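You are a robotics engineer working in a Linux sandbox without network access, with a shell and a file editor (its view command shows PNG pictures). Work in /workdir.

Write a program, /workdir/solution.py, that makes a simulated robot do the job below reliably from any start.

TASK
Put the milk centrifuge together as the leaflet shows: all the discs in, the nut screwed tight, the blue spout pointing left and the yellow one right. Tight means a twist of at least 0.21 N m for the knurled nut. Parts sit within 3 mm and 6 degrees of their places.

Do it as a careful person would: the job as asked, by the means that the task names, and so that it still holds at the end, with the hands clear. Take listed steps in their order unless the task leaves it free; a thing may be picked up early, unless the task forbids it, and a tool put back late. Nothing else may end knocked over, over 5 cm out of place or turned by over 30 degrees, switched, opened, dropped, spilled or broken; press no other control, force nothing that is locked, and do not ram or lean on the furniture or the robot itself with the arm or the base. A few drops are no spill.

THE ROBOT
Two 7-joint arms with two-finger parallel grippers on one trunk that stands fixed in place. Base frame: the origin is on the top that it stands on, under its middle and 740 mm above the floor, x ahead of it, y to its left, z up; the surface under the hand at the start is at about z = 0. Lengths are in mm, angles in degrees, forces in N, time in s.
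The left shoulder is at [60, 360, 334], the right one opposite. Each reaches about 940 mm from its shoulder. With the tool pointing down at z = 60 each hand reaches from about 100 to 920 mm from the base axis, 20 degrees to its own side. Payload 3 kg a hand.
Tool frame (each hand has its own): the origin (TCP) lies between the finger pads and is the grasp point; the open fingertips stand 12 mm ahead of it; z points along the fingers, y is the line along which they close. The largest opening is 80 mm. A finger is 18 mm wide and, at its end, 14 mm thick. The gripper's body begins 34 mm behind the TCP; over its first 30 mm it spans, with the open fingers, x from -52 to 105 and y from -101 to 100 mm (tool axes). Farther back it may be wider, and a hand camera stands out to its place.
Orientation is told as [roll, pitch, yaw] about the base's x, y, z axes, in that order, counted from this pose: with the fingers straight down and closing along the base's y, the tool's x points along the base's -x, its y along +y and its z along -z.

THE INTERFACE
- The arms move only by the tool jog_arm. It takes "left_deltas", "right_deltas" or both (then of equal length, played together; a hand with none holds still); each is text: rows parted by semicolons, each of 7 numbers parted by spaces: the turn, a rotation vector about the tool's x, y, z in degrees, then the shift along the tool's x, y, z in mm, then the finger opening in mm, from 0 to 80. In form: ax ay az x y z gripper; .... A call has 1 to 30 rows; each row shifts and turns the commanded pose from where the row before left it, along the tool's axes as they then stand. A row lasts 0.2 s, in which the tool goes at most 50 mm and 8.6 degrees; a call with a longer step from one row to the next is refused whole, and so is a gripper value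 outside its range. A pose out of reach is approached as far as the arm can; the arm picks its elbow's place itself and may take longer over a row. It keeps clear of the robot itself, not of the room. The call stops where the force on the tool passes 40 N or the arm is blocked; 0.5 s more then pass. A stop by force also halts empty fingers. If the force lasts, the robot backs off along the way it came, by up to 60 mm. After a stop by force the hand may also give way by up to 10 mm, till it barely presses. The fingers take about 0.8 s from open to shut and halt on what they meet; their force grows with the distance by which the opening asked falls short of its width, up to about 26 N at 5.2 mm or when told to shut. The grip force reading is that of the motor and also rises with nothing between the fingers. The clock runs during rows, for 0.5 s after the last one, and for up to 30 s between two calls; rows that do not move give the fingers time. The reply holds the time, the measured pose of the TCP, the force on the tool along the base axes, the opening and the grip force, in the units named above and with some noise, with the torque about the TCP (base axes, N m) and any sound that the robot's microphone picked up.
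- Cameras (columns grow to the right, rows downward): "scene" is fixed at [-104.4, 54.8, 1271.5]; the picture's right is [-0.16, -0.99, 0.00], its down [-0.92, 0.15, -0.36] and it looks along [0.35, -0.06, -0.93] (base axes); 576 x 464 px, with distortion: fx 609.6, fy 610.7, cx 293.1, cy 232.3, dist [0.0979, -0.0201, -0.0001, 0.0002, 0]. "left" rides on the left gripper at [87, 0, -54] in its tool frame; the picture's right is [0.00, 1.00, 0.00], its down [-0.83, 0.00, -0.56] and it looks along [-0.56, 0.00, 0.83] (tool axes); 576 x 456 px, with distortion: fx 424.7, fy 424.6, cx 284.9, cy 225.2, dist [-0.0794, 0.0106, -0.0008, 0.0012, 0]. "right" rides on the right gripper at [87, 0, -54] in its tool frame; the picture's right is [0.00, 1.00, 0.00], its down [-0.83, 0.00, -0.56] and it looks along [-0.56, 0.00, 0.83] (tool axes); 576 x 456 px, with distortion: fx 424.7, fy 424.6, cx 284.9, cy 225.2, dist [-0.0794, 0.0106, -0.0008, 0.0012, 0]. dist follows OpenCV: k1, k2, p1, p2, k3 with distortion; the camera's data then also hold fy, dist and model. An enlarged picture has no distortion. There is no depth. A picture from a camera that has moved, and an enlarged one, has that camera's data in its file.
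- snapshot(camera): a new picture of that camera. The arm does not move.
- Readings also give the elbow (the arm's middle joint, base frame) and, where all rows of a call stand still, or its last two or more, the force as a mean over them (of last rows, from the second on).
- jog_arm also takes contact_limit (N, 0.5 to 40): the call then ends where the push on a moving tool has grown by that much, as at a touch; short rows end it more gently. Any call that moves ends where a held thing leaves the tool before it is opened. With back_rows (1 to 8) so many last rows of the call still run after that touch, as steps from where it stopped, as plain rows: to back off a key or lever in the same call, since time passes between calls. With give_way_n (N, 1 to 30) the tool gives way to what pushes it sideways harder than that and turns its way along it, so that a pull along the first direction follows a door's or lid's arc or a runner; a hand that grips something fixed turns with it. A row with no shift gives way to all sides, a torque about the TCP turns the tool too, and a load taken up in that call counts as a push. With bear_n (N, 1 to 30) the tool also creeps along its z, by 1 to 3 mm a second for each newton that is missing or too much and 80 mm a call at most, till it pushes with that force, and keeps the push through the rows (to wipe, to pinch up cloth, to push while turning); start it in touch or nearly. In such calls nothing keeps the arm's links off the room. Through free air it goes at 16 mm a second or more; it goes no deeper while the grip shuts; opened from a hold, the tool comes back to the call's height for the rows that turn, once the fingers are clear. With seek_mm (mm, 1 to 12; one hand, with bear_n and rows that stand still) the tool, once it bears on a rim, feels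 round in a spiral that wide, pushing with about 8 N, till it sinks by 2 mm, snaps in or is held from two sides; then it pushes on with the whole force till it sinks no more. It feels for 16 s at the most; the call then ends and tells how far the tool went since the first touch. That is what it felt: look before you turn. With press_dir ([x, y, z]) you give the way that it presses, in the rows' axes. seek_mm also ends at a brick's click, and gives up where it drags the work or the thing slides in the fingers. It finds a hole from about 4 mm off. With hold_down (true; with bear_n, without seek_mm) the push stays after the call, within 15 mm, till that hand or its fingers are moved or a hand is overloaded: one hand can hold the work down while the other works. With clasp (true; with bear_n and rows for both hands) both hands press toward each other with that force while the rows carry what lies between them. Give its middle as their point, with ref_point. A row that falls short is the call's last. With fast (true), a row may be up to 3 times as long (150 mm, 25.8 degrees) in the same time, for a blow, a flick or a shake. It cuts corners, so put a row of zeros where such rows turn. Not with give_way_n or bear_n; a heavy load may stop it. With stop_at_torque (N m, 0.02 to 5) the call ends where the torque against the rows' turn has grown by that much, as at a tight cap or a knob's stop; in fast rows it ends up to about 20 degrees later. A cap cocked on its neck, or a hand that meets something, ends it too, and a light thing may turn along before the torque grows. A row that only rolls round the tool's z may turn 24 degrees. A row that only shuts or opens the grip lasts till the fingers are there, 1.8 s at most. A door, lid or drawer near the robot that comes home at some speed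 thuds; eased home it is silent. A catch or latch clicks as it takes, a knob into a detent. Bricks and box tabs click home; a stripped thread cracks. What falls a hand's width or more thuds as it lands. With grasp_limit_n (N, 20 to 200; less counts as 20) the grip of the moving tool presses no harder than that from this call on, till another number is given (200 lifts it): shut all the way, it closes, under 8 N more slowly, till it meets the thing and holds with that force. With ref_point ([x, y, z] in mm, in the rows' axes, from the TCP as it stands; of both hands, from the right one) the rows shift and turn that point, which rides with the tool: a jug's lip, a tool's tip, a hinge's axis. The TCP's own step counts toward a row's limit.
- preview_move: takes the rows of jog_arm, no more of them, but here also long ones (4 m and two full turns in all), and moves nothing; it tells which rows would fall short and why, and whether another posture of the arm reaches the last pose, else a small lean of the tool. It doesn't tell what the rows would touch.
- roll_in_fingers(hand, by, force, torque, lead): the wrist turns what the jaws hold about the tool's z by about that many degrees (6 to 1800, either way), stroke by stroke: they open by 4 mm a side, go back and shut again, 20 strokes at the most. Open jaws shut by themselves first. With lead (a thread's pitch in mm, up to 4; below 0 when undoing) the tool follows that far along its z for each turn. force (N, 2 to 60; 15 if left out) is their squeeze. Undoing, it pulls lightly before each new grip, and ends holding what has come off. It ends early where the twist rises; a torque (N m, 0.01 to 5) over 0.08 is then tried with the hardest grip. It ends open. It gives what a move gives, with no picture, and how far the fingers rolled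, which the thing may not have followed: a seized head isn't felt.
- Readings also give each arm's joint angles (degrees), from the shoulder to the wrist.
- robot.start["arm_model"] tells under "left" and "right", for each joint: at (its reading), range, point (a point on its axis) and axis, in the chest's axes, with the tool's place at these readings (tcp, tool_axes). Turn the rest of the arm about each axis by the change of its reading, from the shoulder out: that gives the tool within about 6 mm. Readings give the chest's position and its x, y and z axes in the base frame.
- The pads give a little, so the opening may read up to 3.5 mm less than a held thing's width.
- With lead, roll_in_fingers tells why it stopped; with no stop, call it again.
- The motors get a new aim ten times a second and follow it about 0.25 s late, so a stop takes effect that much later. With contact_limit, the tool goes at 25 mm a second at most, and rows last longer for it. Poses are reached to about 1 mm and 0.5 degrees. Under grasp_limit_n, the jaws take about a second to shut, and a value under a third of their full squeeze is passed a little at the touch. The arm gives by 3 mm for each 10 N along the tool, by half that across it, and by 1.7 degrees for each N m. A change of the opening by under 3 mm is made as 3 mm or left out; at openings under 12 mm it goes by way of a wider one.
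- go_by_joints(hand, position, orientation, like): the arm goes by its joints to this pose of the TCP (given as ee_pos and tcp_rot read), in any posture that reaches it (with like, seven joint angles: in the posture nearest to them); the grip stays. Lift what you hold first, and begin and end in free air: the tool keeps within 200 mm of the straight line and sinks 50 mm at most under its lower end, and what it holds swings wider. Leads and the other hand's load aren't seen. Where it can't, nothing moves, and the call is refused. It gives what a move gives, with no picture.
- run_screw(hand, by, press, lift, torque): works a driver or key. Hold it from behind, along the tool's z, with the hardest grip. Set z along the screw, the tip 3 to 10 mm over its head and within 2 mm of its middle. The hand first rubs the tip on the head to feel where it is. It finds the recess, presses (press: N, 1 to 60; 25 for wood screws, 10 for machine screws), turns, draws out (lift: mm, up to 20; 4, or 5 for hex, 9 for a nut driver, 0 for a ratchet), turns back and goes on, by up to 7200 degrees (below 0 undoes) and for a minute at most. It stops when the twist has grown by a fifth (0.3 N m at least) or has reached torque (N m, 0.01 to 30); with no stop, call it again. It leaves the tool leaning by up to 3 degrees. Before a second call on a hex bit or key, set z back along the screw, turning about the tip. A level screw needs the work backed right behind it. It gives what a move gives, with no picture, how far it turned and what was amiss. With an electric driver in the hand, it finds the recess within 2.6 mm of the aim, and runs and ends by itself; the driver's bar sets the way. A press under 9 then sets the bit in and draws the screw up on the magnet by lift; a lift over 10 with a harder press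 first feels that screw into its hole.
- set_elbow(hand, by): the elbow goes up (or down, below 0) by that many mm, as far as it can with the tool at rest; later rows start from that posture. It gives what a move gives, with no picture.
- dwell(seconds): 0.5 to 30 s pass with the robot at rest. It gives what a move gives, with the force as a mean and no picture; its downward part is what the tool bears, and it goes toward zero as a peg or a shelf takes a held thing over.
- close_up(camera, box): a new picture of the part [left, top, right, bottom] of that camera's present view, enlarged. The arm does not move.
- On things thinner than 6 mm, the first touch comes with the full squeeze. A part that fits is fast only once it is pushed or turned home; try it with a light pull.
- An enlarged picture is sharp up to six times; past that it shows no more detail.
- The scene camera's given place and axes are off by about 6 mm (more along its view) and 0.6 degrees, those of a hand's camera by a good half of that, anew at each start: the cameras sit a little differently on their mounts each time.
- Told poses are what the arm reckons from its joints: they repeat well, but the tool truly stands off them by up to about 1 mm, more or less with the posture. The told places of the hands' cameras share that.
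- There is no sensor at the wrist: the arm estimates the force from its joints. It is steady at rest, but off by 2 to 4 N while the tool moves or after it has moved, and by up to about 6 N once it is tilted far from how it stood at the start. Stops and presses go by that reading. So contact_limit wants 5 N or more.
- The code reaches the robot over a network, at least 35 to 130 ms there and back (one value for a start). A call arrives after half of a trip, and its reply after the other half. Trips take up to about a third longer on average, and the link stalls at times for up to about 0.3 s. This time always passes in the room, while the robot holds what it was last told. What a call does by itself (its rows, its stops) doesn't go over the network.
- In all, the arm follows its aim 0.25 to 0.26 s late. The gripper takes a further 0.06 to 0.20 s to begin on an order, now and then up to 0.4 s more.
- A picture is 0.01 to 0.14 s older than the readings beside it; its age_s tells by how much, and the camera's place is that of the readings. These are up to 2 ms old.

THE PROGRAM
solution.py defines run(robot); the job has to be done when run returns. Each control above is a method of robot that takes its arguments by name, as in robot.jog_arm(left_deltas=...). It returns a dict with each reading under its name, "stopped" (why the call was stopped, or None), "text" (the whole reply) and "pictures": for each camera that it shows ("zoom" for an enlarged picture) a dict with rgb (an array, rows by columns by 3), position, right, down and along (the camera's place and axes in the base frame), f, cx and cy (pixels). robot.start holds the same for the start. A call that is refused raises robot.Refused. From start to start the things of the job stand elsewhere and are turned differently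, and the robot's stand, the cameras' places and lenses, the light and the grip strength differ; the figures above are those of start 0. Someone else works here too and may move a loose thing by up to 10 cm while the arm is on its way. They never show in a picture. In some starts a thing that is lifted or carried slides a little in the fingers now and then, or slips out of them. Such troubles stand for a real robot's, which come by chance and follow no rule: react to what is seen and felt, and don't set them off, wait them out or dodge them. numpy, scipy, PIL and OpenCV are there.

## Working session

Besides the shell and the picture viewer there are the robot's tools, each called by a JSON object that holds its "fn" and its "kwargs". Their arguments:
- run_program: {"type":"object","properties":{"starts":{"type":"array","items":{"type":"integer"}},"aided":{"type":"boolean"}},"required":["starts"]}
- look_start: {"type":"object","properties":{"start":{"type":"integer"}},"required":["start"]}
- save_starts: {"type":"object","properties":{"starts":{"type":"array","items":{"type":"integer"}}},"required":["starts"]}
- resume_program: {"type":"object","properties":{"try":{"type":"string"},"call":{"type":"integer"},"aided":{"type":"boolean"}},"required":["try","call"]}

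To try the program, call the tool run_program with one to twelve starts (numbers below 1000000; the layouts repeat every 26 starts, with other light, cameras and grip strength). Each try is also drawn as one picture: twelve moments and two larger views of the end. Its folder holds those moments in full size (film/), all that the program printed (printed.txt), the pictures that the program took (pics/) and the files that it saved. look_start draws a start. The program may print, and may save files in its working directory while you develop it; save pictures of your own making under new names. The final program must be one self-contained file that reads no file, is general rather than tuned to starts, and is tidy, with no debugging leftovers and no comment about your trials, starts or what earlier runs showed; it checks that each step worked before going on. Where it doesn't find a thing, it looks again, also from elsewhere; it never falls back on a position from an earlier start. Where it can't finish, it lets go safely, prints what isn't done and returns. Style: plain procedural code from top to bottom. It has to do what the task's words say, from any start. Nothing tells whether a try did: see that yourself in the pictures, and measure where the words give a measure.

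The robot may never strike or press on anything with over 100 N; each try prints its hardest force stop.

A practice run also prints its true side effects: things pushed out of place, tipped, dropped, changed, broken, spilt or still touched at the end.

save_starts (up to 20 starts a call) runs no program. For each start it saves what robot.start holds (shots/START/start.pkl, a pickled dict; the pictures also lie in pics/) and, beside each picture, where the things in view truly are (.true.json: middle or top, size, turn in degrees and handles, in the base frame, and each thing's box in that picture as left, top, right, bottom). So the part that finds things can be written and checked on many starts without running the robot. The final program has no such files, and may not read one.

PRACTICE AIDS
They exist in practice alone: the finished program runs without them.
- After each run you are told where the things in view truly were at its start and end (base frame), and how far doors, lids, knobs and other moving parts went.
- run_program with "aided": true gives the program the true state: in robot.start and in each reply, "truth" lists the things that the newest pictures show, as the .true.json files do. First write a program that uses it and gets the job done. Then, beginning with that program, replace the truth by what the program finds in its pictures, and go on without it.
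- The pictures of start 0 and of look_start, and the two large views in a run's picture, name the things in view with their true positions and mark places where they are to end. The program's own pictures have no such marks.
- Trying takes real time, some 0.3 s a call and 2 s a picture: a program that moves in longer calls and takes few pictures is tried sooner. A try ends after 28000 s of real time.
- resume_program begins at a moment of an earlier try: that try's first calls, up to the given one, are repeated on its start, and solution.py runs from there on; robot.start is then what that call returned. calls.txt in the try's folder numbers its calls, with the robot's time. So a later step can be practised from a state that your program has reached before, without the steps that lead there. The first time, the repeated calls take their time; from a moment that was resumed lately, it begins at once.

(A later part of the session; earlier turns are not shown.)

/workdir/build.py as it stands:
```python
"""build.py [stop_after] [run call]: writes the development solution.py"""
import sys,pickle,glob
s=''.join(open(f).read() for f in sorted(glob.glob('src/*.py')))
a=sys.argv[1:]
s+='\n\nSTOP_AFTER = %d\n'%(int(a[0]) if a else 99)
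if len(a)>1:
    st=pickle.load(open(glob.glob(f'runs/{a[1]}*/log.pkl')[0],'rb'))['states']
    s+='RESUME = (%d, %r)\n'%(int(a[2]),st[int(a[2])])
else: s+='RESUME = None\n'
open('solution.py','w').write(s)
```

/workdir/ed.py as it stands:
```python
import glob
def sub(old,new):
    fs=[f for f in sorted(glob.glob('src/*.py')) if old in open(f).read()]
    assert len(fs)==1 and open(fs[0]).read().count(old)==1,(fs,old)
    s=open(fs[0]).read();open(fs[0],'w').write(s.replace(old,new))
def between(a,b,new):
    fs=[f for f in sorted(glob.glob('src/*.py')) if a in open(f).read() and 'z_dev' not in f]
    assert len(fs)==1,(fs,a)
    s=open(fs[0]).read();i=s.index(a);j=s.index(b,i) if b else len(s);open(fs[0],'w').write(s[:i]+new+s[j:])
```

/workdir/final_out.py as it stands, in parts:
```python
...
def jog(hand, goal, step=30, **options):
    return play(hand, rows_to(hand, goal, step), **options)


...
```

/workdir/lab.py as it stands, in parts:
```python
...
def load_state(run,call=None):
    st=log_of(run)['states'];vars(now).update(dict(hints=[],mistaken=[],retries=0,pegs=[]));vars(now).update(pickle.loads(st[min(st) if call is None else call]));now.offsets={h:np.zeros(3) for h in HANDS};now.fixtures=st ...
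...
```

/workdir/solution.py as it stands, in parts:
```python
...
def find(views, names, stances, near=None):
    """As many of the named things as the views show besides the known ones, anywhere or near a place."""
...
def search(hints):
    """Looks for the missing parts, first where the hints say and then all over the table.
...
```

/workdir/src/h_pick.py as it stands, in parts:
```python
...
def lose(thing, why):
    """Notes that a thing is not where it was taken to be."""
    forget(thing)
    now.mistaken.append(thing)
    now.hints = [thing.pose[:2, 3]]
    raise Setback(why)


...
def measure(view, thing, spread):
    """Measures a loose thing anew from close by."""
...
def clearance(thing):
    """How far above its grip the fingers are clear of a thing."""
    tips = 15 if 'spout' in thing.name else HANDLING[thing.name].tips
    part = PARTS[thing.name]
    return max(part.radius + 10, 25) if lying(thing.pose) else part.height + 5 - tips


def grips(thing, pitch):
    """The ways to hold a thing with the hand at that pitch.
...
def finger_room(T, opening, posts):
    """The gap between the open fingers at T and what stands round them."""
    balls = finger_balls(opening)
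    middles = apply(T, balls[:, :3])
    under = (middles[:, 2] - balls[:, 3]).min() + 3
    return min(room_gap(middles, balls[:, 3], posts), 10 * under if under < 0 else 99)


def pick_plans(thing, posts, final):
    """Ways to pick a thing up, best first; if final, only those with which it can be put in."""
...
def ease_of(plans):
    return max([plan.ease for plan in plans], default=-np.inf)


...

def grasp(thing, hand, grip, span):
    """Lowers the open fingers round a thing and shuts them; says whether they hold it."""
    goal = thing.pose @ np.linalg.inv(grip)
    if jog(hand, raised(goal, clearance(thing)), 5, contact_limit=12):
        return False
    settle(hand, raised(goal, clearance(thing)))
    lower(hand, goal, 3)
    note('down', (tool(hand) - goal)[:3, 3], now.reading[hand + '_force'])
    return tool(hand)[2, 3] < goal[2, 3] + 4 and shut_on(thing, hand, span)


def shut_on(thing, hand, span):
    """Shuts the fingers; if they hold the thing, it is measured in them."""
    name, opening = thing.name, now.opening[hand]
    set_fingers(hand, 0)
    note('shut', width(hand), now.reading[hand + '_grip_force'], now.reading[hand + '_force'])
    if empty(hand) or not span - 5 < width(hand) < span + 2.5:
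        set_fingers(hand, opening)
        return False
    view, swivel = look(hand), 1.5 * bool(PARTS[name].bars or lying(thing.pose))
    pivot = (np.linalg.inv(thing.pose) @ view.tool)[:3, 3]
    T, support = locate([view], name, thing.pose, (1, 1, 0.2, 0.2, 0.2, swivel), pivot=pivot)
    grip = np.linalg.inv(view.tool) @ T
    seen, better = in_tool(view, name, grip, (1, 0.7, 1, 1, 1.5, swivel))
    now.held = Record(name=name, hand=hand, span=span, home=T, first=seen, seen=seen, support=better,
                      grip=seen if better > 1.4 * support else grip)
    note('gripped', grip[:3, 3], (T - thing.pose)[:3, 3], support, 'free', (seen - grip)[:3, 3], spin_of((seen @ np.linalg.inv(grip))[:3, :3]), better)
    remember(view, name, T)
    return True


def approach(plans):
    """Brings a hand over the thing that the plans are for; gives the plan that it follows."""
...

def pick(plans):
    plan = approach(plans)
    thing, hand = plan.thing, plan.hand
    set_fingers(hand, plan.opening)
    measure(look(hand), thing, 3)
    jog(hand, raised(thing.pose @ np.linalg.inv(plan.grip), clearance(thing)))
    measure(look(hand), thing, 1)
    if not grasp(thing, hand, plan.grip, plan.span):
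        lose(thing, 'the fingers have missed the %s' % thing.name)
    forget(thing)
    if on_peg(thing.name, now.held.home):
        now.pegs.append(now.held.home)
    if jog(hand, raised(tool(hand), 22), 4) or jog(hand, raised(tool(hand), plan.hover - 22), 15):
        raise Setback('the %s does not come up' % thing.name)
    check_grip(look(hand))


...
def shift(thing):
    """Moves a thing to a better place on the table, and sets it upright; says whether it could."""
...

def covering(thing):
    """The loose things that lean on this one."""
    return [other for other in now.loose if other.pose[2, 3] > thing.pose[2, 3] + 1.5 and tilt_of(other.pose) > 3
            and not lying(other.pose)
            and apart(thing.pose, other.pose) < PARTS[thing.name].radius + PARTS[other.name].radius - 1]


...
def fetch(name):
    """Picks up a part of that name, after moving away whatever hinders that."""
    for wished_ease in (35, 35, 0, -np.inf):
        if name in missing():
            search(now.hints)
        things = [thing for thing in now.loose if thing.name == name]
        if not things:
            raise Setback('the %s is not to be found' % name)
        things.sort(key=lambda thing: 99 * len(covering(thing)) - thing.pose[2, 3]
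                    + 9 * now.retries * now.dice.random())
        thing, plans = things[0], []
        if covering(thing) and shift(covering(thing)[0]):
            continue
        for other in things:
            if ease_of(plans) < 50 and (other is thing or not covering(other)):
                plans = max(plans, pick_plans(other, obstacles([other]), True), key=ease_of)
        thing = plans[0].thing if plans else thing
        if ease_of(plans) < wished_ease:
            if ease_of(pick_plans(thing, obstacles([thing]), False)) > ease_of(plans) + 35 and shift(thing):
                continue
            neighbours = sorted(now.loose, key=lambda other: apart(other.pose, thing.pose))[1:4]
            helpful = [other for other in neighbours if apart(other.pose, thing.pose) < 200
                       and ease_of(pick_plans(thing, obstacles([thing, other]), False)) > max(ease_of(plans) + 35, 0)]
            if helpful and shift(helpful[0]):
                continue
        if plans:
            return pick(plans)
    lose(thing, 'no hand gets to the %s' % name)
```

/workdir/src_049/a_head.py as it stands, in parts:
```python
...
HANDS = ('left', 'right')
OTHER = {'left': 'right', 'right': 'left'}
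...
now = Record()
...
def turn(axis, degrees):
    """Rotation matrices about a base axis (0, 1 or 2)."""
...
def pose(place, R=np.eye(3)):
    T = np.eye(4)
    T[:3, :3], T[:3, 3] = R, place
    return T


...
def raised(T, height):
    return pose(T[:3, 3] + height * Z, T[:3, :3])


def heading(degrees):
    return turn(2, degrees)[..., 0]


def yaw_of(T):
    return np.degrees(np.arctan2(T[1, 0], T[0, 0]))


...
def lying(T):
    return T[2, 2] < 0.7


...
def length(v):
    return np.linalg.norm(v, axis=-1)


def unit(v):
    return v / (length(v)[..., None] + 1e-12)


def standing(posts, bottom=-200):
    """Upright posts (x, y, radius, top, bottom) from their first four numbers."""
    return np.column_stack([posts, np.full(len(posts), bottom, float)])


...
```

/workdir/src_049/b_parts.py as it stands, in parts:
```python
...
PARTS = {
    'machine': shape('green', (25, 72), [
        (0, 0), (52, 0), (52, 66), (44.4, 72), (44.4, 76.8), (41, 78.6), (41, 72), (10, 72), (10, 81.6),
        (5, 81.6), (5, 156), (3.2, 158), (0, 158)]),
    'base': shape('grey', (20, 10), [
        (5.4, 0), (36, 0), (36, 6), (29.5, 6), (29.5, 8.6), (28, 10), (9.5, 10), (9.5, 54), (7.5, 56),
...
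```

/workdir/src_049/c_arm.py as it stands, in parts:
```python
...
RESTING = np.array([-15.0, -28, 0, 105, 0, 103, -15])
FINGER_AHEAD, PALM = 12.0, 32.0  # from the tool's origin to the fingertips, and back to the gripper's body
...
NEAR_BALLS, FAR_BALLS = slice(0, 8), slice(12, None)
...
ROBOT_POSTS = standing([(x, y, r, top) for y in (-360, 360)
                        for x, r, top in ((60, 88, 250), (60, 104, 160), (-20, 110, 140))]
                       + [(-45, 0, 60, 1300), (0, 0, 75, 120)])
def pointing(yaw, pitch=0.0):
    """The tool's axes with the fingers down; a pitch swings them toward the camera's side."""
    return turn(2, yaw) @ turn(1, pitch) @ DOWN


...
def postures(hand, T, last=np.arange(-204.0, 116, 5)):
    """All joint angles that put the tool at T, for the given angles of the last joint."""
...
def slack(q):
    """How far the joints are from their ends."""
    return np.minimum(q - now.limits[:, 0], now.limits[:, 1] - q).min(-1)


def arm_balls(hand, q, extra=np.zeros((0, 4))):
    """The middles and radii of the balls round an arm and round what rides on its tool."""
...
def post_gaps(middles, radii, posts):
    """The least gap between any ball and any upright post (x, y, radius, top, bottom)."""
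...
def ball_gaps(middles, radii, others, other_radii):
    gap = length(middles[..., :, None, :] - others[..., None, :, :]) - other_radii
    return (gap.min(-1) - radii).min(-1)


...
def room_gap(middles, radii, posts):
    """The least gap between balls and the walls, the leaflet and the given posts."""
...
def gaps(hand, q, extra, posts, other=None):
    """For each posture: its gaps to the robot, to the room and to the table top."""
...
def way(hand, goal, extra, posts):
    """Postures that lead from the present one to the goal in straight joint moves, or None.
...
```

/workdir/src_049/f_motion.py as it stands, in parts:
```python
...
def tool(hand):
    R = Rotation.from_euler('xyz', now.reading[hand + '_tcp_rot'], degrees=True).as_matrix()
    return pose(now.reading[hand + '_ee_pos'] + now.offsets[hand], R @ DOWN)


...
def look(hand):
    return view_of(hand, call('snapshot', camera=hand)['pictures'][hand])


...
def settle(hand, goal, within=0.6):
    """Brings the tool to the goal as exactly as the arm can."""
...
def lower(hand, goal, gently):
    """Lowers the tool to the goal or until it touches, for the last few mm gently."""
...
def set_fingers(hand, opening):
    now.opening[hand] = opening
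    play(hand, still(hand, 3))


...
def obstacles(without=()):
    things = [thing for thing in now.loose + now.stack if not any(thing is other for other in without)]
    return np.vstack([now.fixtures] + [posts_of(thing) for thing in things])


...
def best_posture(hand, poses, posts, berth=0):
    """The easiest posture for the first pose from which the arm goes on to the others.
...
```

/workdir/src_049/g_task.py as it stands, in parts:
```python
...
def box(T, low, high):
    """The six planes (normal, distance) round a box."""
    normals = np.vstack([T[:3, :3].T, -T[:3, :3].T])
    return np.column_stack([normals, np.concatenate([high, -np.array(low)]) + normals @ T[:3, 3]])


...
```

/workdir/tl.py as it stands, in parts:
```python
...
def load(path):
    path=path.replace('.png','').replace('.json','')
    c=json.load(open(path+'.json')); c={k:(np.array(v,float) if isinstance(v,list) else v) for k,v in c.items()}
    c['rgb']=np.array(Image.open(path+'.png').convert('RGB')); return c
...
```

{"fn": "run_program", "kwargs": {"starts": [24], "aided": true}}

```text
start 24: the program ran to its end; ended at 52 s after 48 calls; force stops 0; side effects: none; picture: runs/050_start24/film.png
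truly, at the start (base frame, mm): bowl base middle [535.0, 100.0, 28.0], turned -58.0 degrees; rubber ring middle [543.0, 567.0, 4.0], turned 163.0 degrees; feed cone middle [506.0, 296.0, 24.0], turned 20.0 degrees; cone disc middle [196.0, 350.0, 7.0], turned 23.0 degrees; cone disc middle [303.0, 370.0, 25.0], turned -91.0 degrees; cone disc middle [302.0, 288.0, 25.0], turned -91.0 degrees; cone disc middle [300.0, 206.0, 25.0], turned -91.0 degrees; cone disc middle [387.0, 450.0, 25.0], turned -91.0 degrees; cone disc middle [385.0, 368.0, 25.0], turned -91.0 degrees; cone disc middle [383.0, 286.0, 25.0], turned -91.0 degrees; brass top disc middle [425.0, 82.0, 11.0], turned 82.0 degrees; bowl hood middle [496.0, 429.0, 26.0], turned 16.0 degrees; skim milk spout middle [183.0, -175.0, 26.0], turned 67.0 degrees; cream spout middle [221.0, -391.0, 19.0], turned 39.0 degrees; float chamber middle [333.0, -193.0, 21.0], turned -95.0 degrees; milk bowl middle [517.0, -348.0, 36.0], turned -124.0 degrees
truly, at the end (base frame, mm): bowl base middle [535.0, 100.0, 28.0], turned -58.0 degrees; rubber ring middle [543.0, 567.0, 4.0], turned 163.0 degrees; feed cone middle [506.0, 296.0, 24.0], turned 20.0 degrees; cone disc middle [196.0, 350.0, 7.0], turned 23.0 degrees; cone disc middle [303.0, 370.0, 25.0], turned -91.0 degrees; cone disc middle [302.0, 288.0, 25.0], turned -91.0 degrees; cone disc middle [300.0, 206.0, 25.0], turned -91.0 degrees; cone disc middle [387.0, 450.0, 25.0], turned -91.0 degrees; cone disc middle [385.0, 368.0, 25.0], turned -91.0 degrees; cone disc middle [383.0, 286.0, 25.0], turned -91.0 degrees; brass top disc middle [425.0, 82.0, 11.0], turned 82.0 degrees; bowl hood middle [496.0, 429.0, 26.0], turned 16.0 degrees; skim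 milk spout middle [183.0, -175.0, 26.0], turned 67.0 degrees; red float middle [492.0, -567.0, 8.0], turned -41.0 degrees; milk bowl middle [517.0, -348.0, 36.0], turned -124.0 degrees; tap plug middle [454.0, -99.0, 41.0], turned -101.0 degrees
```

```bash
cd /workdir && cp final_049.py solution.py; python3 - <<'E'
import pickle,glob,re
out=pickle.load(open(glob.glob('runs/050*/probe.pkl')[0],'rb'))
print(out[0][5])
for o in out:
    m=re.search(r'short: rows? (\d+)',o[5])
    print(o[:4],230-5*(int(m[1])-3) if m else None,o[5][o[5].find('('):][:150] if m else o[5][:50])
E
```

```text
right hand would fall short: row 8, 9, 10, 11, 12, 13, 14, 15, 16, 17, 18, 19, 20, 21, 22, 23, 24, 25, 26, 27, 28 (row 8: the arm would meet the robot's body; short by 7.0 mm and 0.0 degrees; no clear posture reaches the last pose from here)
('right', 0, 0, 0) 205 (row 8: the arm would meet the robot's body; short by 7.0 mm and 0.0 degrees; no clear posture reaches the last pose from here)
('right', 0, 0, 30) 190 (row 11: the arm would meet the robot's body; short by 6.0 mm and 0.0 degrees; no clear posture reaches the last pose from here)
('right', 0, 0, -30) 185 (row 12: the arm would meet the robot's body; short by 3.0 mm and 0.0 degrees; no clear posture reaches the last pose from here)
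('right', 0, 0, 90) 200 (row 9: the arm would meet the robot's body; short by 6.0 mm and 0.0 degrees; no clear posture reaches the last pose from here)
('right', 0, 0, 180) 150 (row 19: the arm would meet the robot's body; short by 5.0 mm and 0.0 degrees; no clear posture reaches the last pose from here)
('right', 0, -15, 0) None no posture
('right', 0, -15, -30) None no posture
('right', 0, -25, 0) None no posture
('right', 0, -25, -20) None no posture
('right', 0, 20, 180) None no posture
('right', 0, 20, 135) None no posture
('right', 0, 20, -135) 205 (row 8: the arm would meet the robot's body; short by 3.0 mm and 0.0 degrees; no clear posture reaches the last pose from here)
('right', 0, 42, 180) None no posture
('right', 0, 42, 135) None no posture
('right', 0, 42, -135) None no posture
('right', -45, 0, 0) None no posture
('right', -45, 0, 30) None no posture
('right', -45, 0, -30) None no posture
('right', -45, 0, 90) None no posture
('right', -45, 0, 180) None no posture
('right', -45, -15, 0) None no posture
('right', -45, -15, -30) 195 (row 10: the arm would meet the robot's body; short by 6.0 mm and 0.0 degrees; no clear posture reaches the last pose from here)
('right', -45, -25, 0) None no posture
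('right', -45, -25, -20) None no posture
('right', -45, 20, 180) None no posture
('right', -45, 20, 135) 190 (row 11: the arm would meet the robot's body; short by 4.0 mm and 0.0 degrees; no clear posture reaches the last pose from here)
('right', -45, 20, -135) 205 (row 8: the arm would meet the robot's body; short by 6.0 mm and 0.0 degrees; no clear posture reaches the last pose from here)
('right', -45, 42, 180) None no posture
('right', -45, 42, 135) None no posture
('right', -45, 42, -135) None no posture
('left', 0, 0, 0) None no posture
('left', 0, 0, 30) None no posture
('left', 0, 0, -30) None no posture
('left', 0, 0, 90) None no posture
('left', 0, 0, 180) None no posture
('left', 0, -15, 0) None no posture
('left', 0, -15, -30) None no posture
('left', 0, -25, 0) None no posture
('left', 0, -25, -20) None no posture
('left', 0, 20, 180) None no posture
('left', 0, 20, 135) None no posture
('left', 0, 20, -135) None no posture
('left', 0, 42, 180) None no posture
('left', 0, 42, 135) None no posture
('left', 0, 42, -135) None no posture
('left', -45, 0, 0) None no posture
('left', -45, 0, 30) None no posture
('left', -45, 0, -30) None no posture
('left', -45, 0, 90) None no posture
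('left', -45, 0, 180) None no posture
('left', -45, -15, 0) None no posture
('left', -45, -15, -30) None no posture
('left', -45, -25, 0) None no posture
('left', -45, -25, -20) None no posture
('left', -45, 20, 180) None no posture
('left', -45, 20, 135) None no posture
('left', -45, 20, -135) None no posture
('left', -45, 42, 180) None no posture
('left', -45, 42, 135) None no posture
('left', -45, 42, -135) None no posture
```

```bash
cd /workdir && grep -hE -A9 "plan disc .* pitch (42|32|-22) " runs/04[1-8]*/notes.txt | grep -E "plan disc|down|shut|SETB" | cut -c1-130 | head -40; cat > t89.py <<'E'
from lab import *
import lab
def note(*a): pass
lab.note=note
load_state('047_start121',116)
now.reading['left_joint angles']=now.reading['right_joint angles']=RESTING
now.solids=now.solids[:2]+[box(pose([343.,327,0],turn(2,-1)),(-80,-161,-50),(80,161,10))];now.loose=[]
posts=standing([(310,0,70,12),(310,0,54,72),(310,0,30,158)]+[(x,y,17,36) for x in (302,384) for y in (206,288,370,452)])
th=Record(name='disc',pose=pose([196.,350,0]))
for pitch,off in product((42,46,50,53,-22,-26),(0,5)):
    best=[]
    for hold,span,fit in grips(th,pitch):
        T=th.pose@hold
        T[:3,3]-=off*unit(T[:3,2]*(1,1,0))
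        for hand in HANDS:
            e,q=best_posture(hand,[raised(T,25),T],posts)
            if e>-np.inf: best.append((round(e),hand,round(yaw_of(T)),q.round(),gaps(hand,min(postures(hand,T),key=lambda p:length(p-q)),np.zeros((0,4)),posts,RESTING),round(float(finger_room(T,70,posts)))))
    best.sort(key=lambda b:-b[0]);print(pitch,off,len(best),best[:2])
E
python3 t89.py
```

```text
332|433|785 plan disc right [54.9 41.7  2.8 97.  -5.1 91.9  1. ] pitch 42 span 58 81.15 8.45
341|441|793 down [ 0.7 -0.7  0.3] [-1.6, 6.2, -1.1]
342|443|795 shut 55.40 29.20 [-1.6, 6.0, -0.8]
302|423|771 plan disc right [ 34.6  69.7  58.1  79.  -62.7 104.7  -4. ] pitch 32 span 58 78.80 9.86
312|433|781 down [-0.2  0.9 -0.2] [0.1, 1.5, -1.3]
313|434|782 shut 56.80 22.90 [0.9, 0.4, -0.4]
369|516|896 plan disc right [57.  56.1 19.9 80.6 21.  35.8 96. ] pitch 32 span 58 19.18 -3.78
378|525|905 down [ 0.4 -0.5 -0.6] [-0.4, 0.9, 1.2]
379|526|907 shut 55.40 22.60 [-1.6, 0.3, -0.1]
352|476|800 plan disc right [40.8 62.7 40.6 76.5 -0.7 74.6 56. ] pitch 42 span 58 64.37 19.00
361|484|809 down [0.9 0.2 1.9] [1.9, -2.4, 4.5]
362|486|811 shut 56.80 22.30 [2.3, -0.9, 3.0]
340|458|821 plan disc right [ 46.2  58.7  34.6  87.8   2.7  28.1 106. ] pitch 32 span 58 40.29 5.01
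349|466|830 down [ 0.2 -0.1  2.3] [0.0, 0.1, 4.0]
350|468|832 shut 54.90 38.30 [-1.5, -1.6, 5.0]
335|448|821 plan disc right [70.8 52.2 -4.4 74.3  0.3 90.6 -9. ] pitch 42 span 58 -25.51 -3.38
347|459|833 down [-0.4  0.4  0.9] [0.2, -0.6, 3.5]
348|461|835 shut 56.80 24.80 [-0.5, 1.3, 4.7]
341|445|603 plan disc right [55.8 42.1  1.9 96.6 -4.8 92.5  1. ] pitch 42 span 58 77.34 7.74
350|454|613 down [0.2 0.3 0.3] [-0.9, -0.6, -0.7]
351|456|615 shut 55.50 26.10 [-0.9, -0.6, -0.4]
332|420|588 plan disc right [55.4 42.1  2.3 96.6 -4.9 92.5  1. ] pitch 42 span 58 78.95 8.07
341|428|596 down [-0.4 -0.3  0. ] [-0.9, 0.4, 0.2]
342|430|598 shut 55.50 25.90 [-0.9, 0.2, 0.6]
367|481|820 plan disc right [ 50.6  44.   25.4 109.1   1.8  16.9 -54. ] pitch -22 span 58 57.09 3.70
379|494|831 down [ 0.5 -0.2  2. ] [-2.0, 0.0, 3.2]
380|496|833 shut 54.60 43.90 [-2.2, -0.8, 5.4]
335|454|782 plan disc right [54.6 42.1  3.1 96.6 -5.2 92.   1. ] pitch 42 span 58 77.36 7.90
347|466|791 down [-1.  -0.4  0.1] [1.8, -1.5, 0.7]
348|468|793 shut 55.60 27.90 [1.6, -1.6, 0.2]
376|485|806 plan disc left [ -8.6   5.3 -55.1 167.2  41.5  58.1   1. ] pitch 42 span 58 53.42 6.60
385|494|814 down [ 0.  -0.1 -0.7] [-0.7, -0.2, -0.5]
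386|496|815 shut 56.40 45.20 [-0.9, -0.5, -0.8]
164|246|526 plan disc right [39.1 60.1 42.3 87.9 10.1 28.1 96. ] pitch 42 span 58 74.96 6.53
173|255|534 down [ 0.3 -0.   0. ] [-0.1, 0.5, 0.6]
174|257|536 shut 55.40 25.90 [-0.2, 0.5, 0.7]
475|612|984 plan disc left [ 71.4  24.7  -3.6 132.9 -46.7  18.8  81. ] pitch -22 span 58 -25.50 -3.26
488|624|995 down [0.2 0.2 4.4] [-2.3, 1.6, 1.8]
488|624|995 SETBACK the fingers have missed the disc
327|444|753 plan disc right [ 54.5  56.3  23.8  75.9 -30.2  93.4  -4. ] pitch 32 span 58 76.61 5.68
42 0 0 []
42 5 0 []
46 0 0 []
46 5 0 []
50 0 0 []
50 5 0 []
53 0 0 []
53 5 0 []
-22 0 0 []
-22 5 0 []
-26 0 0 []
-26 5 0 []
```

```bash
cd /workdir && cat > t89.py <<'E'
from lab import *
import lab
def note(*a): pass
lab.note=note
load_state('047_start121',116)
now.reading['left_joint angles']=now.reading['right_joint angles']=RESTING
now.solids=now.solids[:2]+[box(pose([343.,327,0],turn(2,-1)),(-80,-161,-50),(80,161,10))];now.loose=[]
posts=standing([(310,0,70,12),(310,0,54,72),(310,0,30,158)]+[(x,y,17,36) for x in (302,384) for y in (206,288,370,452)])
th=Record(name='disc',pose=pose([196.,350,0]))
def parts(hand,T):
    q=postures(hand,T)
    if not len(q): return -99,'',None
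    m,r=arm_balls(hand,q);far,fr=m[:,FAR_BALLS],r[FAR_BALLS]
    own=ball_gaps(far,fr,m[:,NEAR_BALLS],r[NEAR_BALLS])-14
    oth=ball_gaps(m[:,5:],r[5:],*arm_balls(OTHER[hand],RESTING))-14
    po=post_gaps(m[:,6:],r[6:],ROBOT_POSTS)
    g=gaps(hand,q,np.zeros((0,4)),posts,RESTING)
    w=np.minimum.reduce([own-2.5,oth-2.5,po-2.5,3*g[:,1]+3,3*g[:,2],slack(q)]);k=w.argmax()
    return round(float(w[k]),1),'own %.0f other %.0f posts %.1f room %.1f table %.1f slack %.0f'%(own[k],oth[k],po[k],g[k,1],g[k,2],slack(q)[k]),q[k].round()
for pitch,off,tipz in [(p,o,z) for z in (-1.5,0) for p in (42,46,49,-22,-26) for o in (0,5)]+[(p,o,9) for p in (50,55,60,-26,-32) for o in (0,)]:
    best=[]
    tips = pose(-turn(1, pitch) @ (9 * np.sign(pitch), 0, -FINGER_AHEAD), pointing(0, pitch))
    for yaw in range(0,360,5):
        T=th.pose@pose(tipz*Z,turn(2,yaw))@tips
        T[:3,3]-=off*unit(T[:3,2]*(1,1,0))
        for hand in HANDS: best.append((*parts(hand,T),hand,yaw,T))
    best.sort(key=lambda b:-b[0]);b=best[0];print(pitch,off,tipz,b[:5],'hover',parts(b[3],raised(b[5],25))[:2],flush=True)
E
python3 t89.py
```

```text
42 0 -1.5 (-8.2, 'own -3 other 450 posts -5.7 room 3.6 table 13.6 slack 4', array([ 36.,  22., -39., 170.,  61.,  49., -19.]), 'left', 50) hover (-21.6, 'own -19 other 471 posts -5.7 room 28.4 table 38.6 slack 1')
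42 5 -1.5 (-5.8, 'own -1 other 451 posts -3.3 room 3.6 table 13.6 slack 5', array([ 36.,  23., -40., 169.,  61.,  50., -19.]), 'left', 50) hover (-17.7, 'own -15 other 473 posts -3.3 room 27.0 table 38.6 slack 1')
46 0 -1.5 (-4.3, 'own -1 other 322 posts -1.8 room -0.9 table 9.1 slack 9', array([ 65.,  48., -59., 165.,  75.,  80., -29.]), 'left', 50) hover (-4.3, 'own 3 other 485 posts -1.8 room 24.1 table 34.1 slack 3')
46 5 -1.5 (-1.7, 'own 2 other 328 posts 0.8 room -0.9 table 9.1 slack 10', array([ 63.,  48., -59., 164.,  74.,  79., -29.]), 'left', 50) hover (-1.7, 'own 7 other 486 posts 0.8 room 22.8 table 34.1 slack 4')
49 0 -1.5 (-3.3, 'own 75 other 547 posts 1.1 room -2.1 table 5.6 slack 5', array([ 133.,  -21., -157.,  169.,   21.,   38.,    6.]), 'left', 50) hover (-1.4, 'own 4 other 460 posts 1.1 room 20.6 table 30.6 slack 6')
49 5 -1.5 (-6.9, 'own 29 other 271 posts -4.4 room -1.8 table 5.6 slack 4', array([103.,  35., -45., 170.,  24.,  38., -39.]), 'left', 295) hover (-6.9, 'own 14 other 285 posts -4.4 room 18.7 table 30.6 slack 2')
-22 0 -1.5 (-6.0, 'own 19 other 377 posts -2.0 room -3.0 table 13.0 slack 2', array([  53.,   44.,  -53.,  163., -112.,  -31.,  -84.]), 'left', 165) hover (-4.5, 'own 24 other 384 posts -2.0 room 7.4 table 38.0 slack 1')
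-22 5 -1.5 (-3.2, 'own 12 other 498 posts -0.7 room 2.8 table 13.0 slack 1', array([  22.,   38.,  -44.,  165., -105.,  -32.,  -64.]), 'left', 215) hover (-3.2, 'own 24 other 507 posts -0.7 room 11.2 table 38.0 slack 3')
-26 0 -1.5 (-9.0, 'own 105 other 469 posts 4.4 room -4.0 table 6.0 slack 9', array([  25.,   36.,  -23.,  151., -154.,  -24.,  -34.]), 'left', 170) hover (1.9, 'own 86 other 431 posts 4.4 room 1.6 table 31.0 slack 3')
-26 5 -1.5 (-9.0, 'own 87 other 355 posts -4.3 room -4.0 table 6.0 slack 13', array([-124.,  -38.,  143.,  154., -151.,  -20.,  -59.]), 'left', 130) hover (-6.8, 'own 31 other 290 posts -4.3 room 5.1 table 31.0 slack 2')
42 0 0 (-8.2, 'own 11 other 489 posts -5.7 room 5.1 table 15.1 slack 3', array([ 18.,  17., -25., 171.,  54.,  43., -14.]), 'left', 50) hover (-23.0, 'own -21 other 565 posts -5.7 room 29.6 table 40.1 slack 1')
42 5 0 (-5.4, 'own -0 other 278 posts -2.9 room -2.3 table 15.1 slack 1', array([103.,  32., -47., 173.,  33.,  33., -44.]), 'left', 300) hover (-26.9, 'own -24 other 297 posts -11.6 room 22.2 table 40.1 slack 5')
46 0 0 (-4.3, 'own 1 other 407 posts -1.8 room 0.6 table 10.6 slack 8', array([ 51.,  33., -52., 166.,  66.,  64., -24.]), 'left', 50) hover (-4.3, 'own 0 other 482 posts -1.8 room 25.6 table 35.6 slack 3')
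46 5 0 (-1.7, 'own 1 other 325 posts 0.8 room 0.6 table 10.6 slack 10', array([ 64.,  48., -60., 164.,  74.,  80., -29.]), 'left', 50) hover (-1.7, 'own 4 other 483 posts 0.8 room 24.1 table 35.6 slack 3')
49 0 0 (-3.3, 'own 43 other 568 posts 1.1 room -2.1 table 7.1 slack 4', array([  97.,  -30., -137.,  170.,  -15.,   38.,   31.]), 'left', 50) hover (-1.4, 'own 2 other 457 posts 1.1 room 22.1 table 32.1 slack 6')
49 5 0 (-5.7, 'own 28 other 359 posts 3.9 room -2.9 table 7.1 slack 13', array([ 59.,  41., -54., 161.,  61.,  71., -29.]), 'left', 35) hover (1.4, 'own 15 other 208 posts 3.9 room 10.5 table 32.1 slack 13')
-22 0 0 (-6.0, 'own 17 other 374 posts -2.0 room -3.0 table 14.5 slack 1', array([  53.,   44.,  -54.,  163., -112.,  -32.,  -84.]), 'left', 165) hover (-4.5, 'own 23 other 383 posts -2.0 room 8.6 table 39.5 slack 1')
-22 5 0 (-3.2, 'own 24 other 510 posts -0.7 room 2.8 table 14.5 slack 5', array([  15.,   35.,  -39.,  164., -111.,  -28.,  -59.]), 'left', 215) hover (-3.2, 'own 22 other 506 posts -0.7 room 12.3 table 39.5 slack 3')
-26 0 0 (-4.5, 'own 69 other 518 posts -0.4 room -2.5 table 7.5 slack 6', array([   6.,   35.,  -29.,  159., -125.,  -27.,  -44.]), 'left', 215) hover (-2.9, 'own 59 other 513 posts -0.4 room 7.5 table 32.5 slack 2')
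-26 5 0 (-4.5, 'own 59 other 512 posts 3.6 room -2.5 table 7.5 slack 3', array([  12.,   37.,  -35.,  159., -120.,  -30.,  -49.]), 'left', 215) hover (1.1, 'own 63 other 512 posts 3.6 room 8.0 table 32.5 slack 2')
50 0 9 (0.2, 'own 37 other 237 posts 2.7 room 0.2 table 14.9 slack 14', array([ 93.,  52., -59., 160.,  54.,  72., -44.]), 'left', 350) hover (0.2, 'own 26 other 239 posts 2.7 room 15.6 table 39.9 slack 12')
55 0 9 (-0.1, 'own 68 other 481 posts 9.7 room -1.0 table 9.0 slack 7', array([-157.,  -25.,  150.,  162.,   38.,   59.,  -14.]), 'left', 35) hover (7.2, 'own 35 other 214 posts 9.7 room 13.0 table 34.0 slack 14')
60 0 9 (-3.3, 'own 78 other 269 posts -0.8 room 1.1 table 2.8 slack 10', array([ 97.,  36., -42., 164.,  10.,  48., -29.]), 'left', 295) hover (-3.3, 'own 62 other 280 posts -0.8 room 17.8 table 27.8 slack 7')
-26 0 9 (-2.9, 'own 47 other 510 posts -0.4 room 2.5 table 16.5 slack 2', array([  15.,   36.,  -38.,  161., -120.,  -31.,  -49.]), 'left', 215) hover (-2.9, 'own 65 other 514 posts -0.4 room 13.6 table 41.5 slack 2')
-32 0 9 (-9.6, 'own 101 other 381 posts -2.8 room -4.2 table 5.8 slack 1', array([ 11.,  37.,  23., 154., 135., -32.,  31.]), 'left', 130) hover (-5.3, 'own 77 other 304 posts -2.8 room 5.7 table 30.8 slack 1')
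```

```bash
cd /workdir && python3 - <<'E'
from ed import *
between("def grasp(thing, hand, grip, span):","def shut_on",'''def dip(thing, hand, grip):
    """Lowers the open fingers to their place at a thing; says whether they get there."""
    goal = thing.pose @ np.linalg.inv(grip)
    if jog(hand, raised(goal, clearance(thing)), 5, contact_limit=12):
        return False
    settle(hand, raised(goal, clearance(thing)))
    lower(hand, goal, 3)
    note('down', (tool(hand) - goal)[:3, 3], now.reading[hand + '_force'])
    return tool(hand)[2, 3] < goal[2, 3] + 4


def grasp(thing, hand, grip, span):
    return dip(thing, hand, grip) and shut_on(thing, hand, span)


''')
between("def pick(plans):","    if not grasp(thing, hand, plan.grip, plan.span):",'''def come_close(plan):
    """Opens the fingers, and measures the thing on the way down to it."""
    thing, hand = plan.thing, plan.hand
    set_fingers(hand, plan.opening)
    measure(look(hand), thing, 3)
    jog(hand, raised(thing.pose @ np.linalg.inv(plan.grip), clearance(thing)))
    measure(look(hand), thing, 1)


def pick(plans):
    plan = approach(plans)
    thing, hand = plan.thing, plan.hand
    come_close(plan)
''')
sub('''def covering(thing):
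''','''def pulls(thing, posts):
    """The free, straight ways along the table that take a thing to the roomiest places."""
    radius = PARTS[thing.name].radius
    ways = np.vstack([distance * heading(np.arange(0, 360, 15)) for distance in (45, 70, 95)])
    tracks = thing.pose[:3, 3] + 5 * Z + ways[:, None] * np.linspace(0.2, 1, 5)[:, None]
    room = room_gap(tracks[:, -1:], radius, np.vstack([posts, ROBOT_POSTS + (0, 0, 25, 0, 0)]))
    room[room_gap(tracks, radius, posts) < 0] = 0
    return [ways[k] for k in np.argsort(-room)[:8] if room[k] > 0]


def hook_plans(thing, posts):
    """Ways to put one finger of the open hand into a disc's hole and to draw it away, best first."""
    plans, hover = [], clearance(thing) + 10
    for pull in pulls(thing, posts):
        for pitch, yaw, finger in product((0, -10), range(0, 360, 10), (47, -47)):
            R = pointing(yaw, pitch)
            hold = pose((PARTS[thing.name].height - 7) * Z - R @ (0, finger, FINGER_AHEAD), R)
            poses = [pose(shift) @ thing.pose @ hold for shift in (hover * Z, 0 * Z, pull / 2, pull, pull + hover * Z)]
            for hand in HANDS if min(finger_room(T, 80, posts) for T in poses) > 1 else ():
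                ease, q = best_posture(hand, poses, posts)
                if ease > -np.inf:
                    plans.append(Record(thing=thing, hand=hand, grip=np.linalg.inv(hold), opening=80, posture=q,
                                        ease=ease, hover=hover, pull=pull))
                    note(vars(plans[-1]).update(room=0, pitch=pitch, span=finger))
        if ease_of(plans) > 10:
            break
    return sorted(plans, key=lambda plan: -plan.ease)


def drag(thing):
    """Draws a disc by its hole from a place where no hand can take it; says whether there is a way."""
    plans = hook_plans(thing, obstacles([thing])) if 'disc' in thing.name and not lying(thing.pose) else []
    if not plans:
        return False
    plan = approach(plans)
    come_close(plan)
    if not dip(thing, plan.hand, plan.grip):
        lose(thing, 'the finger has missed the hole of the %s' % thing.name)
    start = tool(plan.hand)
    jog(plan.hand, pose(plan.pull) @ start, 5, contact_limit=15)
    jog(plan.hand, pose(-2 * unit(plan.pull)) @ tool(plan.hand))
    thing.pose = pose([*(tool(plan.hand) - start)[:2, 3], 0]) @ thing.pose
    note('dragged', plan.pull, thing.pose[:3, 3])
    jog(plan.hand, raised(tool(plan.hand), plan.hover), 5)
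    return True


def covering(thing):
''')
sub('''            if helpful and shift(helpful[0]):
                continue
''','''            if helpful and shift(helpful[0]) or not plans and drag(thing):
                continue
''')
E
cat > t90.py <<'E'
from lab import *
import lab
def note(*a): pass
lab.note=note
load_state('047_start121',116)
now.reading['left_joint angles']=now.reading['right_joint angles']=RESTING
now.solids=now.solids[:2]+[box(pose([343.,327,0],turn(2,-1)),(-80,-161,-50),(80,161,10))];now.loose=[]
posts=standing([(310,0,70,12),(310,0,54,72),(310,0,30,158)]+[(x,y,17,36) for x in (302,384) for y in (206,288,370,452)])
for xy in ((196,350),(193,350),(188,350),(175,311),(160,430),(130,250),(205,360),(212,360)):
    th=Record(name='disc',pose=pose([*xy,0.]));t0=time.time()
    direct=ease_of(pick_plans(th,posts,False))
    ps=hook_plans(th,posts)
    print(xy,'direct %.0f'%direct,len(ps),[(p.hand,round(p.ease),p.pull[:2],p.posture.round()) for p in ps[:1]],'%.0f s'%(time.time()-t0),
      'then %.0f'%ease_of(pick_plans(Record(name='disc',pose=pose(ps[0].pull)@th.pose),posts,True)) if ps else '',flush=True)
E
python3 t90.py
```

```text
(196, 350) direct -inf 2 [('left', 23, array([24.6, 91.8]), array([ -6.,  16.,   9., 162., 157., -14.,   6.]))] 4 s then 51
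(193, 350) direct -inf 4 [('left', 19, array([24.6, 91.8]), array([  15.,   16.,  -16.,  163., -146.,  -14.,  -14.]))] 4 s then 68
(188, 350) direct -inf 0 [] 15 s 
(175, 311) direct -inf 0 [] 17 s 
(160, 430) direct -inf 0 [] 12 s 
(130, 250) direct -inf 1 [('right', 18, array([ 24.6, -91.8]), array([ 78.,  37.,   1., 115.,   9.,  19., -29.]))] 6 s then 95
(205, 360) direct 29 7 [('left', 35, array([ 0., 95.]), array([-13.,  16.,  15., 161., 151., -15.,  11.]))] 4 s then 55
(212, 360) direct 26 10 [('left', 35, array([ 0., 95.]), array([-14.,  17.,  16., 159., 150., -16.,  11.]))] 4 s then 53
```

```bash
cd /workdir && ls && python3 build.py && wc -l solution.py && diff <(cat src_049/*.py 2>/dev/null) <(cat src/*.py) | head -200
```

```text
__pycache__
a.txt
b.txt
ba0.py
ba1.py
build.py
cal0.pkl
e60.py
e61.py
e62.py
e63.py
e64.py
e71.py
e72.py
e73.py
ed.py
exp.py
final.py
final_049.py
final_out.py
hard.pkl
kin.py
lab.py
look1.py
look2.py
mini.py
mont.py
notes.txt
nut.pkl
off.py
pics
prof.py
refine.py
runs
shots
show.py
sm.sh
solution.py
src
src_023
src_028
src_035
src_036b
src_037
src_041
src_045
src_047
src_048
src_049
start0
t1.py
t10.py
t11.py
t12.py
t13.py
t14.py
t15.py
t16.py
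t17.py
t18.py
t19.py
t2.py
t20.py
t21.py
t22.py
t23.py
t24.py
t25.py
t26.py
t27.py
t28.py
t29.py
t3.py
t30.py
t31.py
t32.py
t33.py
t34.py
t35.py
t36.py
t37.py
t38.py
t39.py
t4.py
t40.py
t41.py
t42.py
t43.py
t44.py
t45.py
t46.py
t47.py
t48.py
t49.py
t5.py
t50.py
t51.py
t52.py
t53.py
t54.py
t55.py
t56.py
t57.py
t58.py
t59.py
t6.py
t60.py
t61.py
t62.py
t63.py
t64.py
t65.py
t66.py
t67.py
t68.py
t69.py
t7.py
t70.py
t71.py
t72.py
t73.py
t74.py
t75.py
t76.py
t77.py
t78.py
t79.py
t8.py
t80.py
t81.py
t82.py
t83.py
t84.py
t85.py
t86.py
t87.py
t88.py
t89.py
t9.py
t90.py
t_survey.py
tap81.pkl
tl.py
v
x1.py
x2.py
x3.py
x4.py
x5.py
x6.py
x7.py
x8.py
x_oracle.py
2314 solution.py
1496,1497c1496,1497
< def grasp(thing, hand, grip, span):
<     """Lowers the open fingers round a thing and shuts them; says whether they hold it."""
---
> def dip(thing, hand, grip):
>     """Lowers the open fingers to their place at a thing; says whether they get there."""
1504c1504,1508
<     return tool(hand)[2, 3] < goal[2, 3] + 4 and shut_on(thing, hand, span)
---
>     return tool(hand)[2, 3] < goal[2, 3] + 4
> 
> 
> def grasp(thing, hand, grip, span):
>     return dip(thing, hand, grip) and shut_on(thing, hand, span)
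1541,1542c1545,1546
< def pick(plans):
<     plan = approach(plans)
---
> def come_close(plan):
>     """Opens the fingers, and measures the thing on the way down to it."""
1547a1552,1557
> 
> 
> def pick(plans):
>     plan = approach(plans)
>     thing, hand = plan.thing, plan.hand
>     come_close(plan)
1695a1706,1752
> def pulls(thing, posts):
>     """The free, straight ways along the table that take a thing to the roomiest places."""
>     radius = PARTS[thing.name].radius
>     ways = np.vstack([distance * heading(np.arange(0, 360, 15)) for distance in (45, 70, 95)])
>     tracks = thing.pose[:3, 3] + 5 * Z + ways[:, None] * np.linspace(0.2, 1, 5)[:, None]
>     room = room_gap(tracks[:, -1:], radius, np.vstack([posts, ROBOT_POSTS + (0, 0, 25, 0, 0)]))
>     room[room_gap(tracks, radius, posts) < 0] = 0
>     return [ways[k] for k in np.argsort(-room)[:8] if room[k] > 0]
> 
> 
> def hook_plans(thing, posts):
>     """Ways to put one finger of the open hand into a disc's hole and to draw it away, best first."""
>     plans, hover = [], clearance(thing) + 10
>     for pull in pulls(thing, posts):
>         for pitch, yaw, finger in product((0, -10), range(0, 360, 10), (47, -47)):
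>             R = pointing(yaw, pitch)
>             hold = pose((PARTS[thing.name].height - 7) * Z - R @ (0, finger, FINGER_AHEAD), R)
>             poses = [pose(shift) @ thing.pose @ hold for shift in (hover * Z, 0 * Z, pull / 2, pull, pull + hover * Z)]
>             for hand in HANDS if min(finger_room(T, 80, posts) for T in poses) > 1 else ():
>                 ease, q = best_posture(hand, poses, posts)
>                 if ease > -np.inf:
>                     plans.append(Record(thing=thing, hand=hand, grip=np.linalg.inv(hold), opening=80, posture=q,
>                                         ease=ease, hover=hover, pull=pull))
>                     note(vars(plans[-1]).update(room=0, pitch=pitch, span=finger))
>         if ease_of(plans) > 10:
>             break
>     return sorted(plans, key=lambda plan: -plan.ease)
> 
> 
> def drag(thing):
>     """Draws a disc by its hole from a place where no hand can take it; says whether there is a way."""
>     plans = hook_plans(thing, obstacles([thing])) if 'disc' in thing.name and not lying(thing.pose) else []
>     if not plans:
>         return False
>     plan = approach(plans)
>     come_close(plan)
>     if not dip(thing, plan.hand, plan.grip):
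>         lose(thing, 'the finger has missed the hole of the %s' % thing.name)
>     start = tool(plan.hand)
>     jog(plan.hand, pose(plan.pull) @ start, 5, contact_limit=15)
>     jog(plan.hand, pose(-2 * unit(plan.pull)) @ tool(plan.hand))
>     thing.pose = pose([*(tool(plan.hand) - start)[:2, 3], 0]) @ thing.pose
>     note('dragged', plan.pull, thing.pose[:3, 3])
>     jog(plan.hand, raised(tool(plan.hand), plan.hover), 5)
>     return True
> 
> 
1738c1795
<             if helpful and shift(helpful[0]):
---
>             if helpful and shift(helpful[0]) or not plans and drag(thing):
```

{"fn": "run_program", "kwargs": {"starts": [24,50]}}

```text
start 24: the program ran to its end; ended at 1577 s after 967 calls; force stops 0; side effects: none; picture: runs/051_start24/film.png
truly, at the start (base frame, mm): bowl base middle [535.0, 100.0, 28.0], turned -58.0 degrees; rubber ring middle [543.0, 567.0, 4.0], turned 163.0 degrees; feed cone middle [506.0, 296.0, 24.0], turned 20.0 degrees; cone disc middle [196.0, 350.0, 7.0], turned 23.0 degrees; cone disc middle [303.0, 370.0, 25.0], turned -91.0 degrees; cone disc middle [302.0, 288.0, 25.0], turned -91.0 degrees; cone disc middle [300.0, 206.0, 25.0], turned -91.0 degrees; cone disc middle [387.0, 450.0, 25.0], turned -91.0 degrees; cone disc middle [385.0, 368.0, 25.0], turned -91.0 degrees; cone disc middle [383.0, 286.0, 25.0], turned -91.0 degrees; brass top disc middle [425.0, 82.0, 11.0], turned 82.0 degrees; bowl hood middle [496.0, 429.0, 26.0], turned 16.0 degrees; skim milk spout middle [183.0, -175.0, 26.0], turned 67.0 degrees; cream spout middle [221.0, -391.0, 19.0], turned 39.0 degrees; float chamber middle [333.0, -193.0, 21.0], turned -95.0 degrees; milk bowl middle [517.0, -348.0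, 36.0], turned -124.0 degrees
truly, at the end (base frame, mm): bowl base middle [311.0, 0.0, 110.0], turned -104.0 degrees; rubber ring middle [311.0, 0.0, 92.0], turned 121.0 degrees; feed cone middle [311.0, -1.0, 116.0], turned -8.0 degrees; cone disc middle [385.0, 451.0, 28.0], turned 50.0 degrees; cone disc middle [311.0, -1.0, 120.0], turned -120.0 degrees; brass top disc middle [425.0, 82.0, 11.0], turned 82.0 degrees; bowl hood middle [496.0, 429.0, 26.0], turned 16.0 degrees; skim milk spout middle [183.0, -175.0, 26.0], turned 67.0 degrees; cream spout middle [221.0, -391.0, 19.0], turned 39.0 degrees; float chamber middle [333.0, -193.0, 21.0], turned -95.0 degrees; red float middle [492.0, -567.0, 8.0], turned -41.0 degrees; milk bowl middle [517.0, -348.0, 36.0], turned -124.0 degrees; tap plug middle [454.0, -99.0, 41.0], turned -101.0 degrees; knurled nut middle [330.0, -535.0, 7.0], turned -142.0 degrees
missing []
Setback: the disc does not go in.
Setback: the disc is not where it was.
Setback: the disc is not where it was.
Setback: the disc is not where it was.
Setback: the disc is not where it was.
Setback: the disc is not where it was.
Setback: the disc is not where it was.
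Setback: the disc is not where it was.
Setback: the disc is not where it was.
Not done: disc, brass disc, hood, nut, blue spout, yellow spout, chamber, float, tank, tap, pressing the tap home, centring the tank.

start 50: the program ran to its end; ended at 1122 s after 859 calls; force stops 0; side effects: none; picture: runs/051_start50/film.png
truly, at the start (base frame, mm): bowl base middle [535.0, 100.0, 28.0], turned -58.0 degrees; rubber ring middle [543.0, 567.0, 4.0], turned 163.0 degrees; feed cone middle [506.0, 296.0, 24.0], turned 20.0 degrees; cone disc middle [196.0, 350.0, 7.0], turned 23.0 degrees; cone disc middle [303.0, 370.0, 25.0], turned -91.0 degrees; cone disc middle [302.0, 288.0, 25.0], turned -91.0 degrees; cone disc middle [300.0, 206.0, 25.0], turned -91.0 degrees; cone disc middle [387.0, 450.0, 25.0], turned -91.0 degrees; cone disc middle [385.0, 368.0, 25.0], turned -91.0 degrees; cone disc middle [383.0, 286.0, 25.0], turned -91.0 degrees; brass top disc middle [425.0, 82.0, 11.0], turned 82.0 degrees; bowl hood middle [496.0, 429.0, 26.0], turned 16.0 degrees; skim milk spout middle [183.0, -175.0, 26.0], turned 67.0 degrees; cream spout middle [221.0, -391.0, 19.0], turned 39.0 degrees; float chamber middle [333.0, -193.0, 21.0], turned -95.0 degrees; milk bowl middle [517.0, -348.0, 36.0], turned -124.0 degrees
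truly, at the end (base frame, mm): skim milk spout middle [309.0, 28.0, 98.0], turned -91.0 degrees; cream spout middle [308.0, -27.0, 137.0], turned -92.0 degrees; float chamber middle [310.0, 0.0, 171.0], turned -94.0 degrees; milk bowl middle [309.0, 0.0, 222.0], turned -122.0 degrees; tap plug middle [310.0, 1.0, 237.0], turned -90.0 degrees
missing []
The centrifuge is put together.
```

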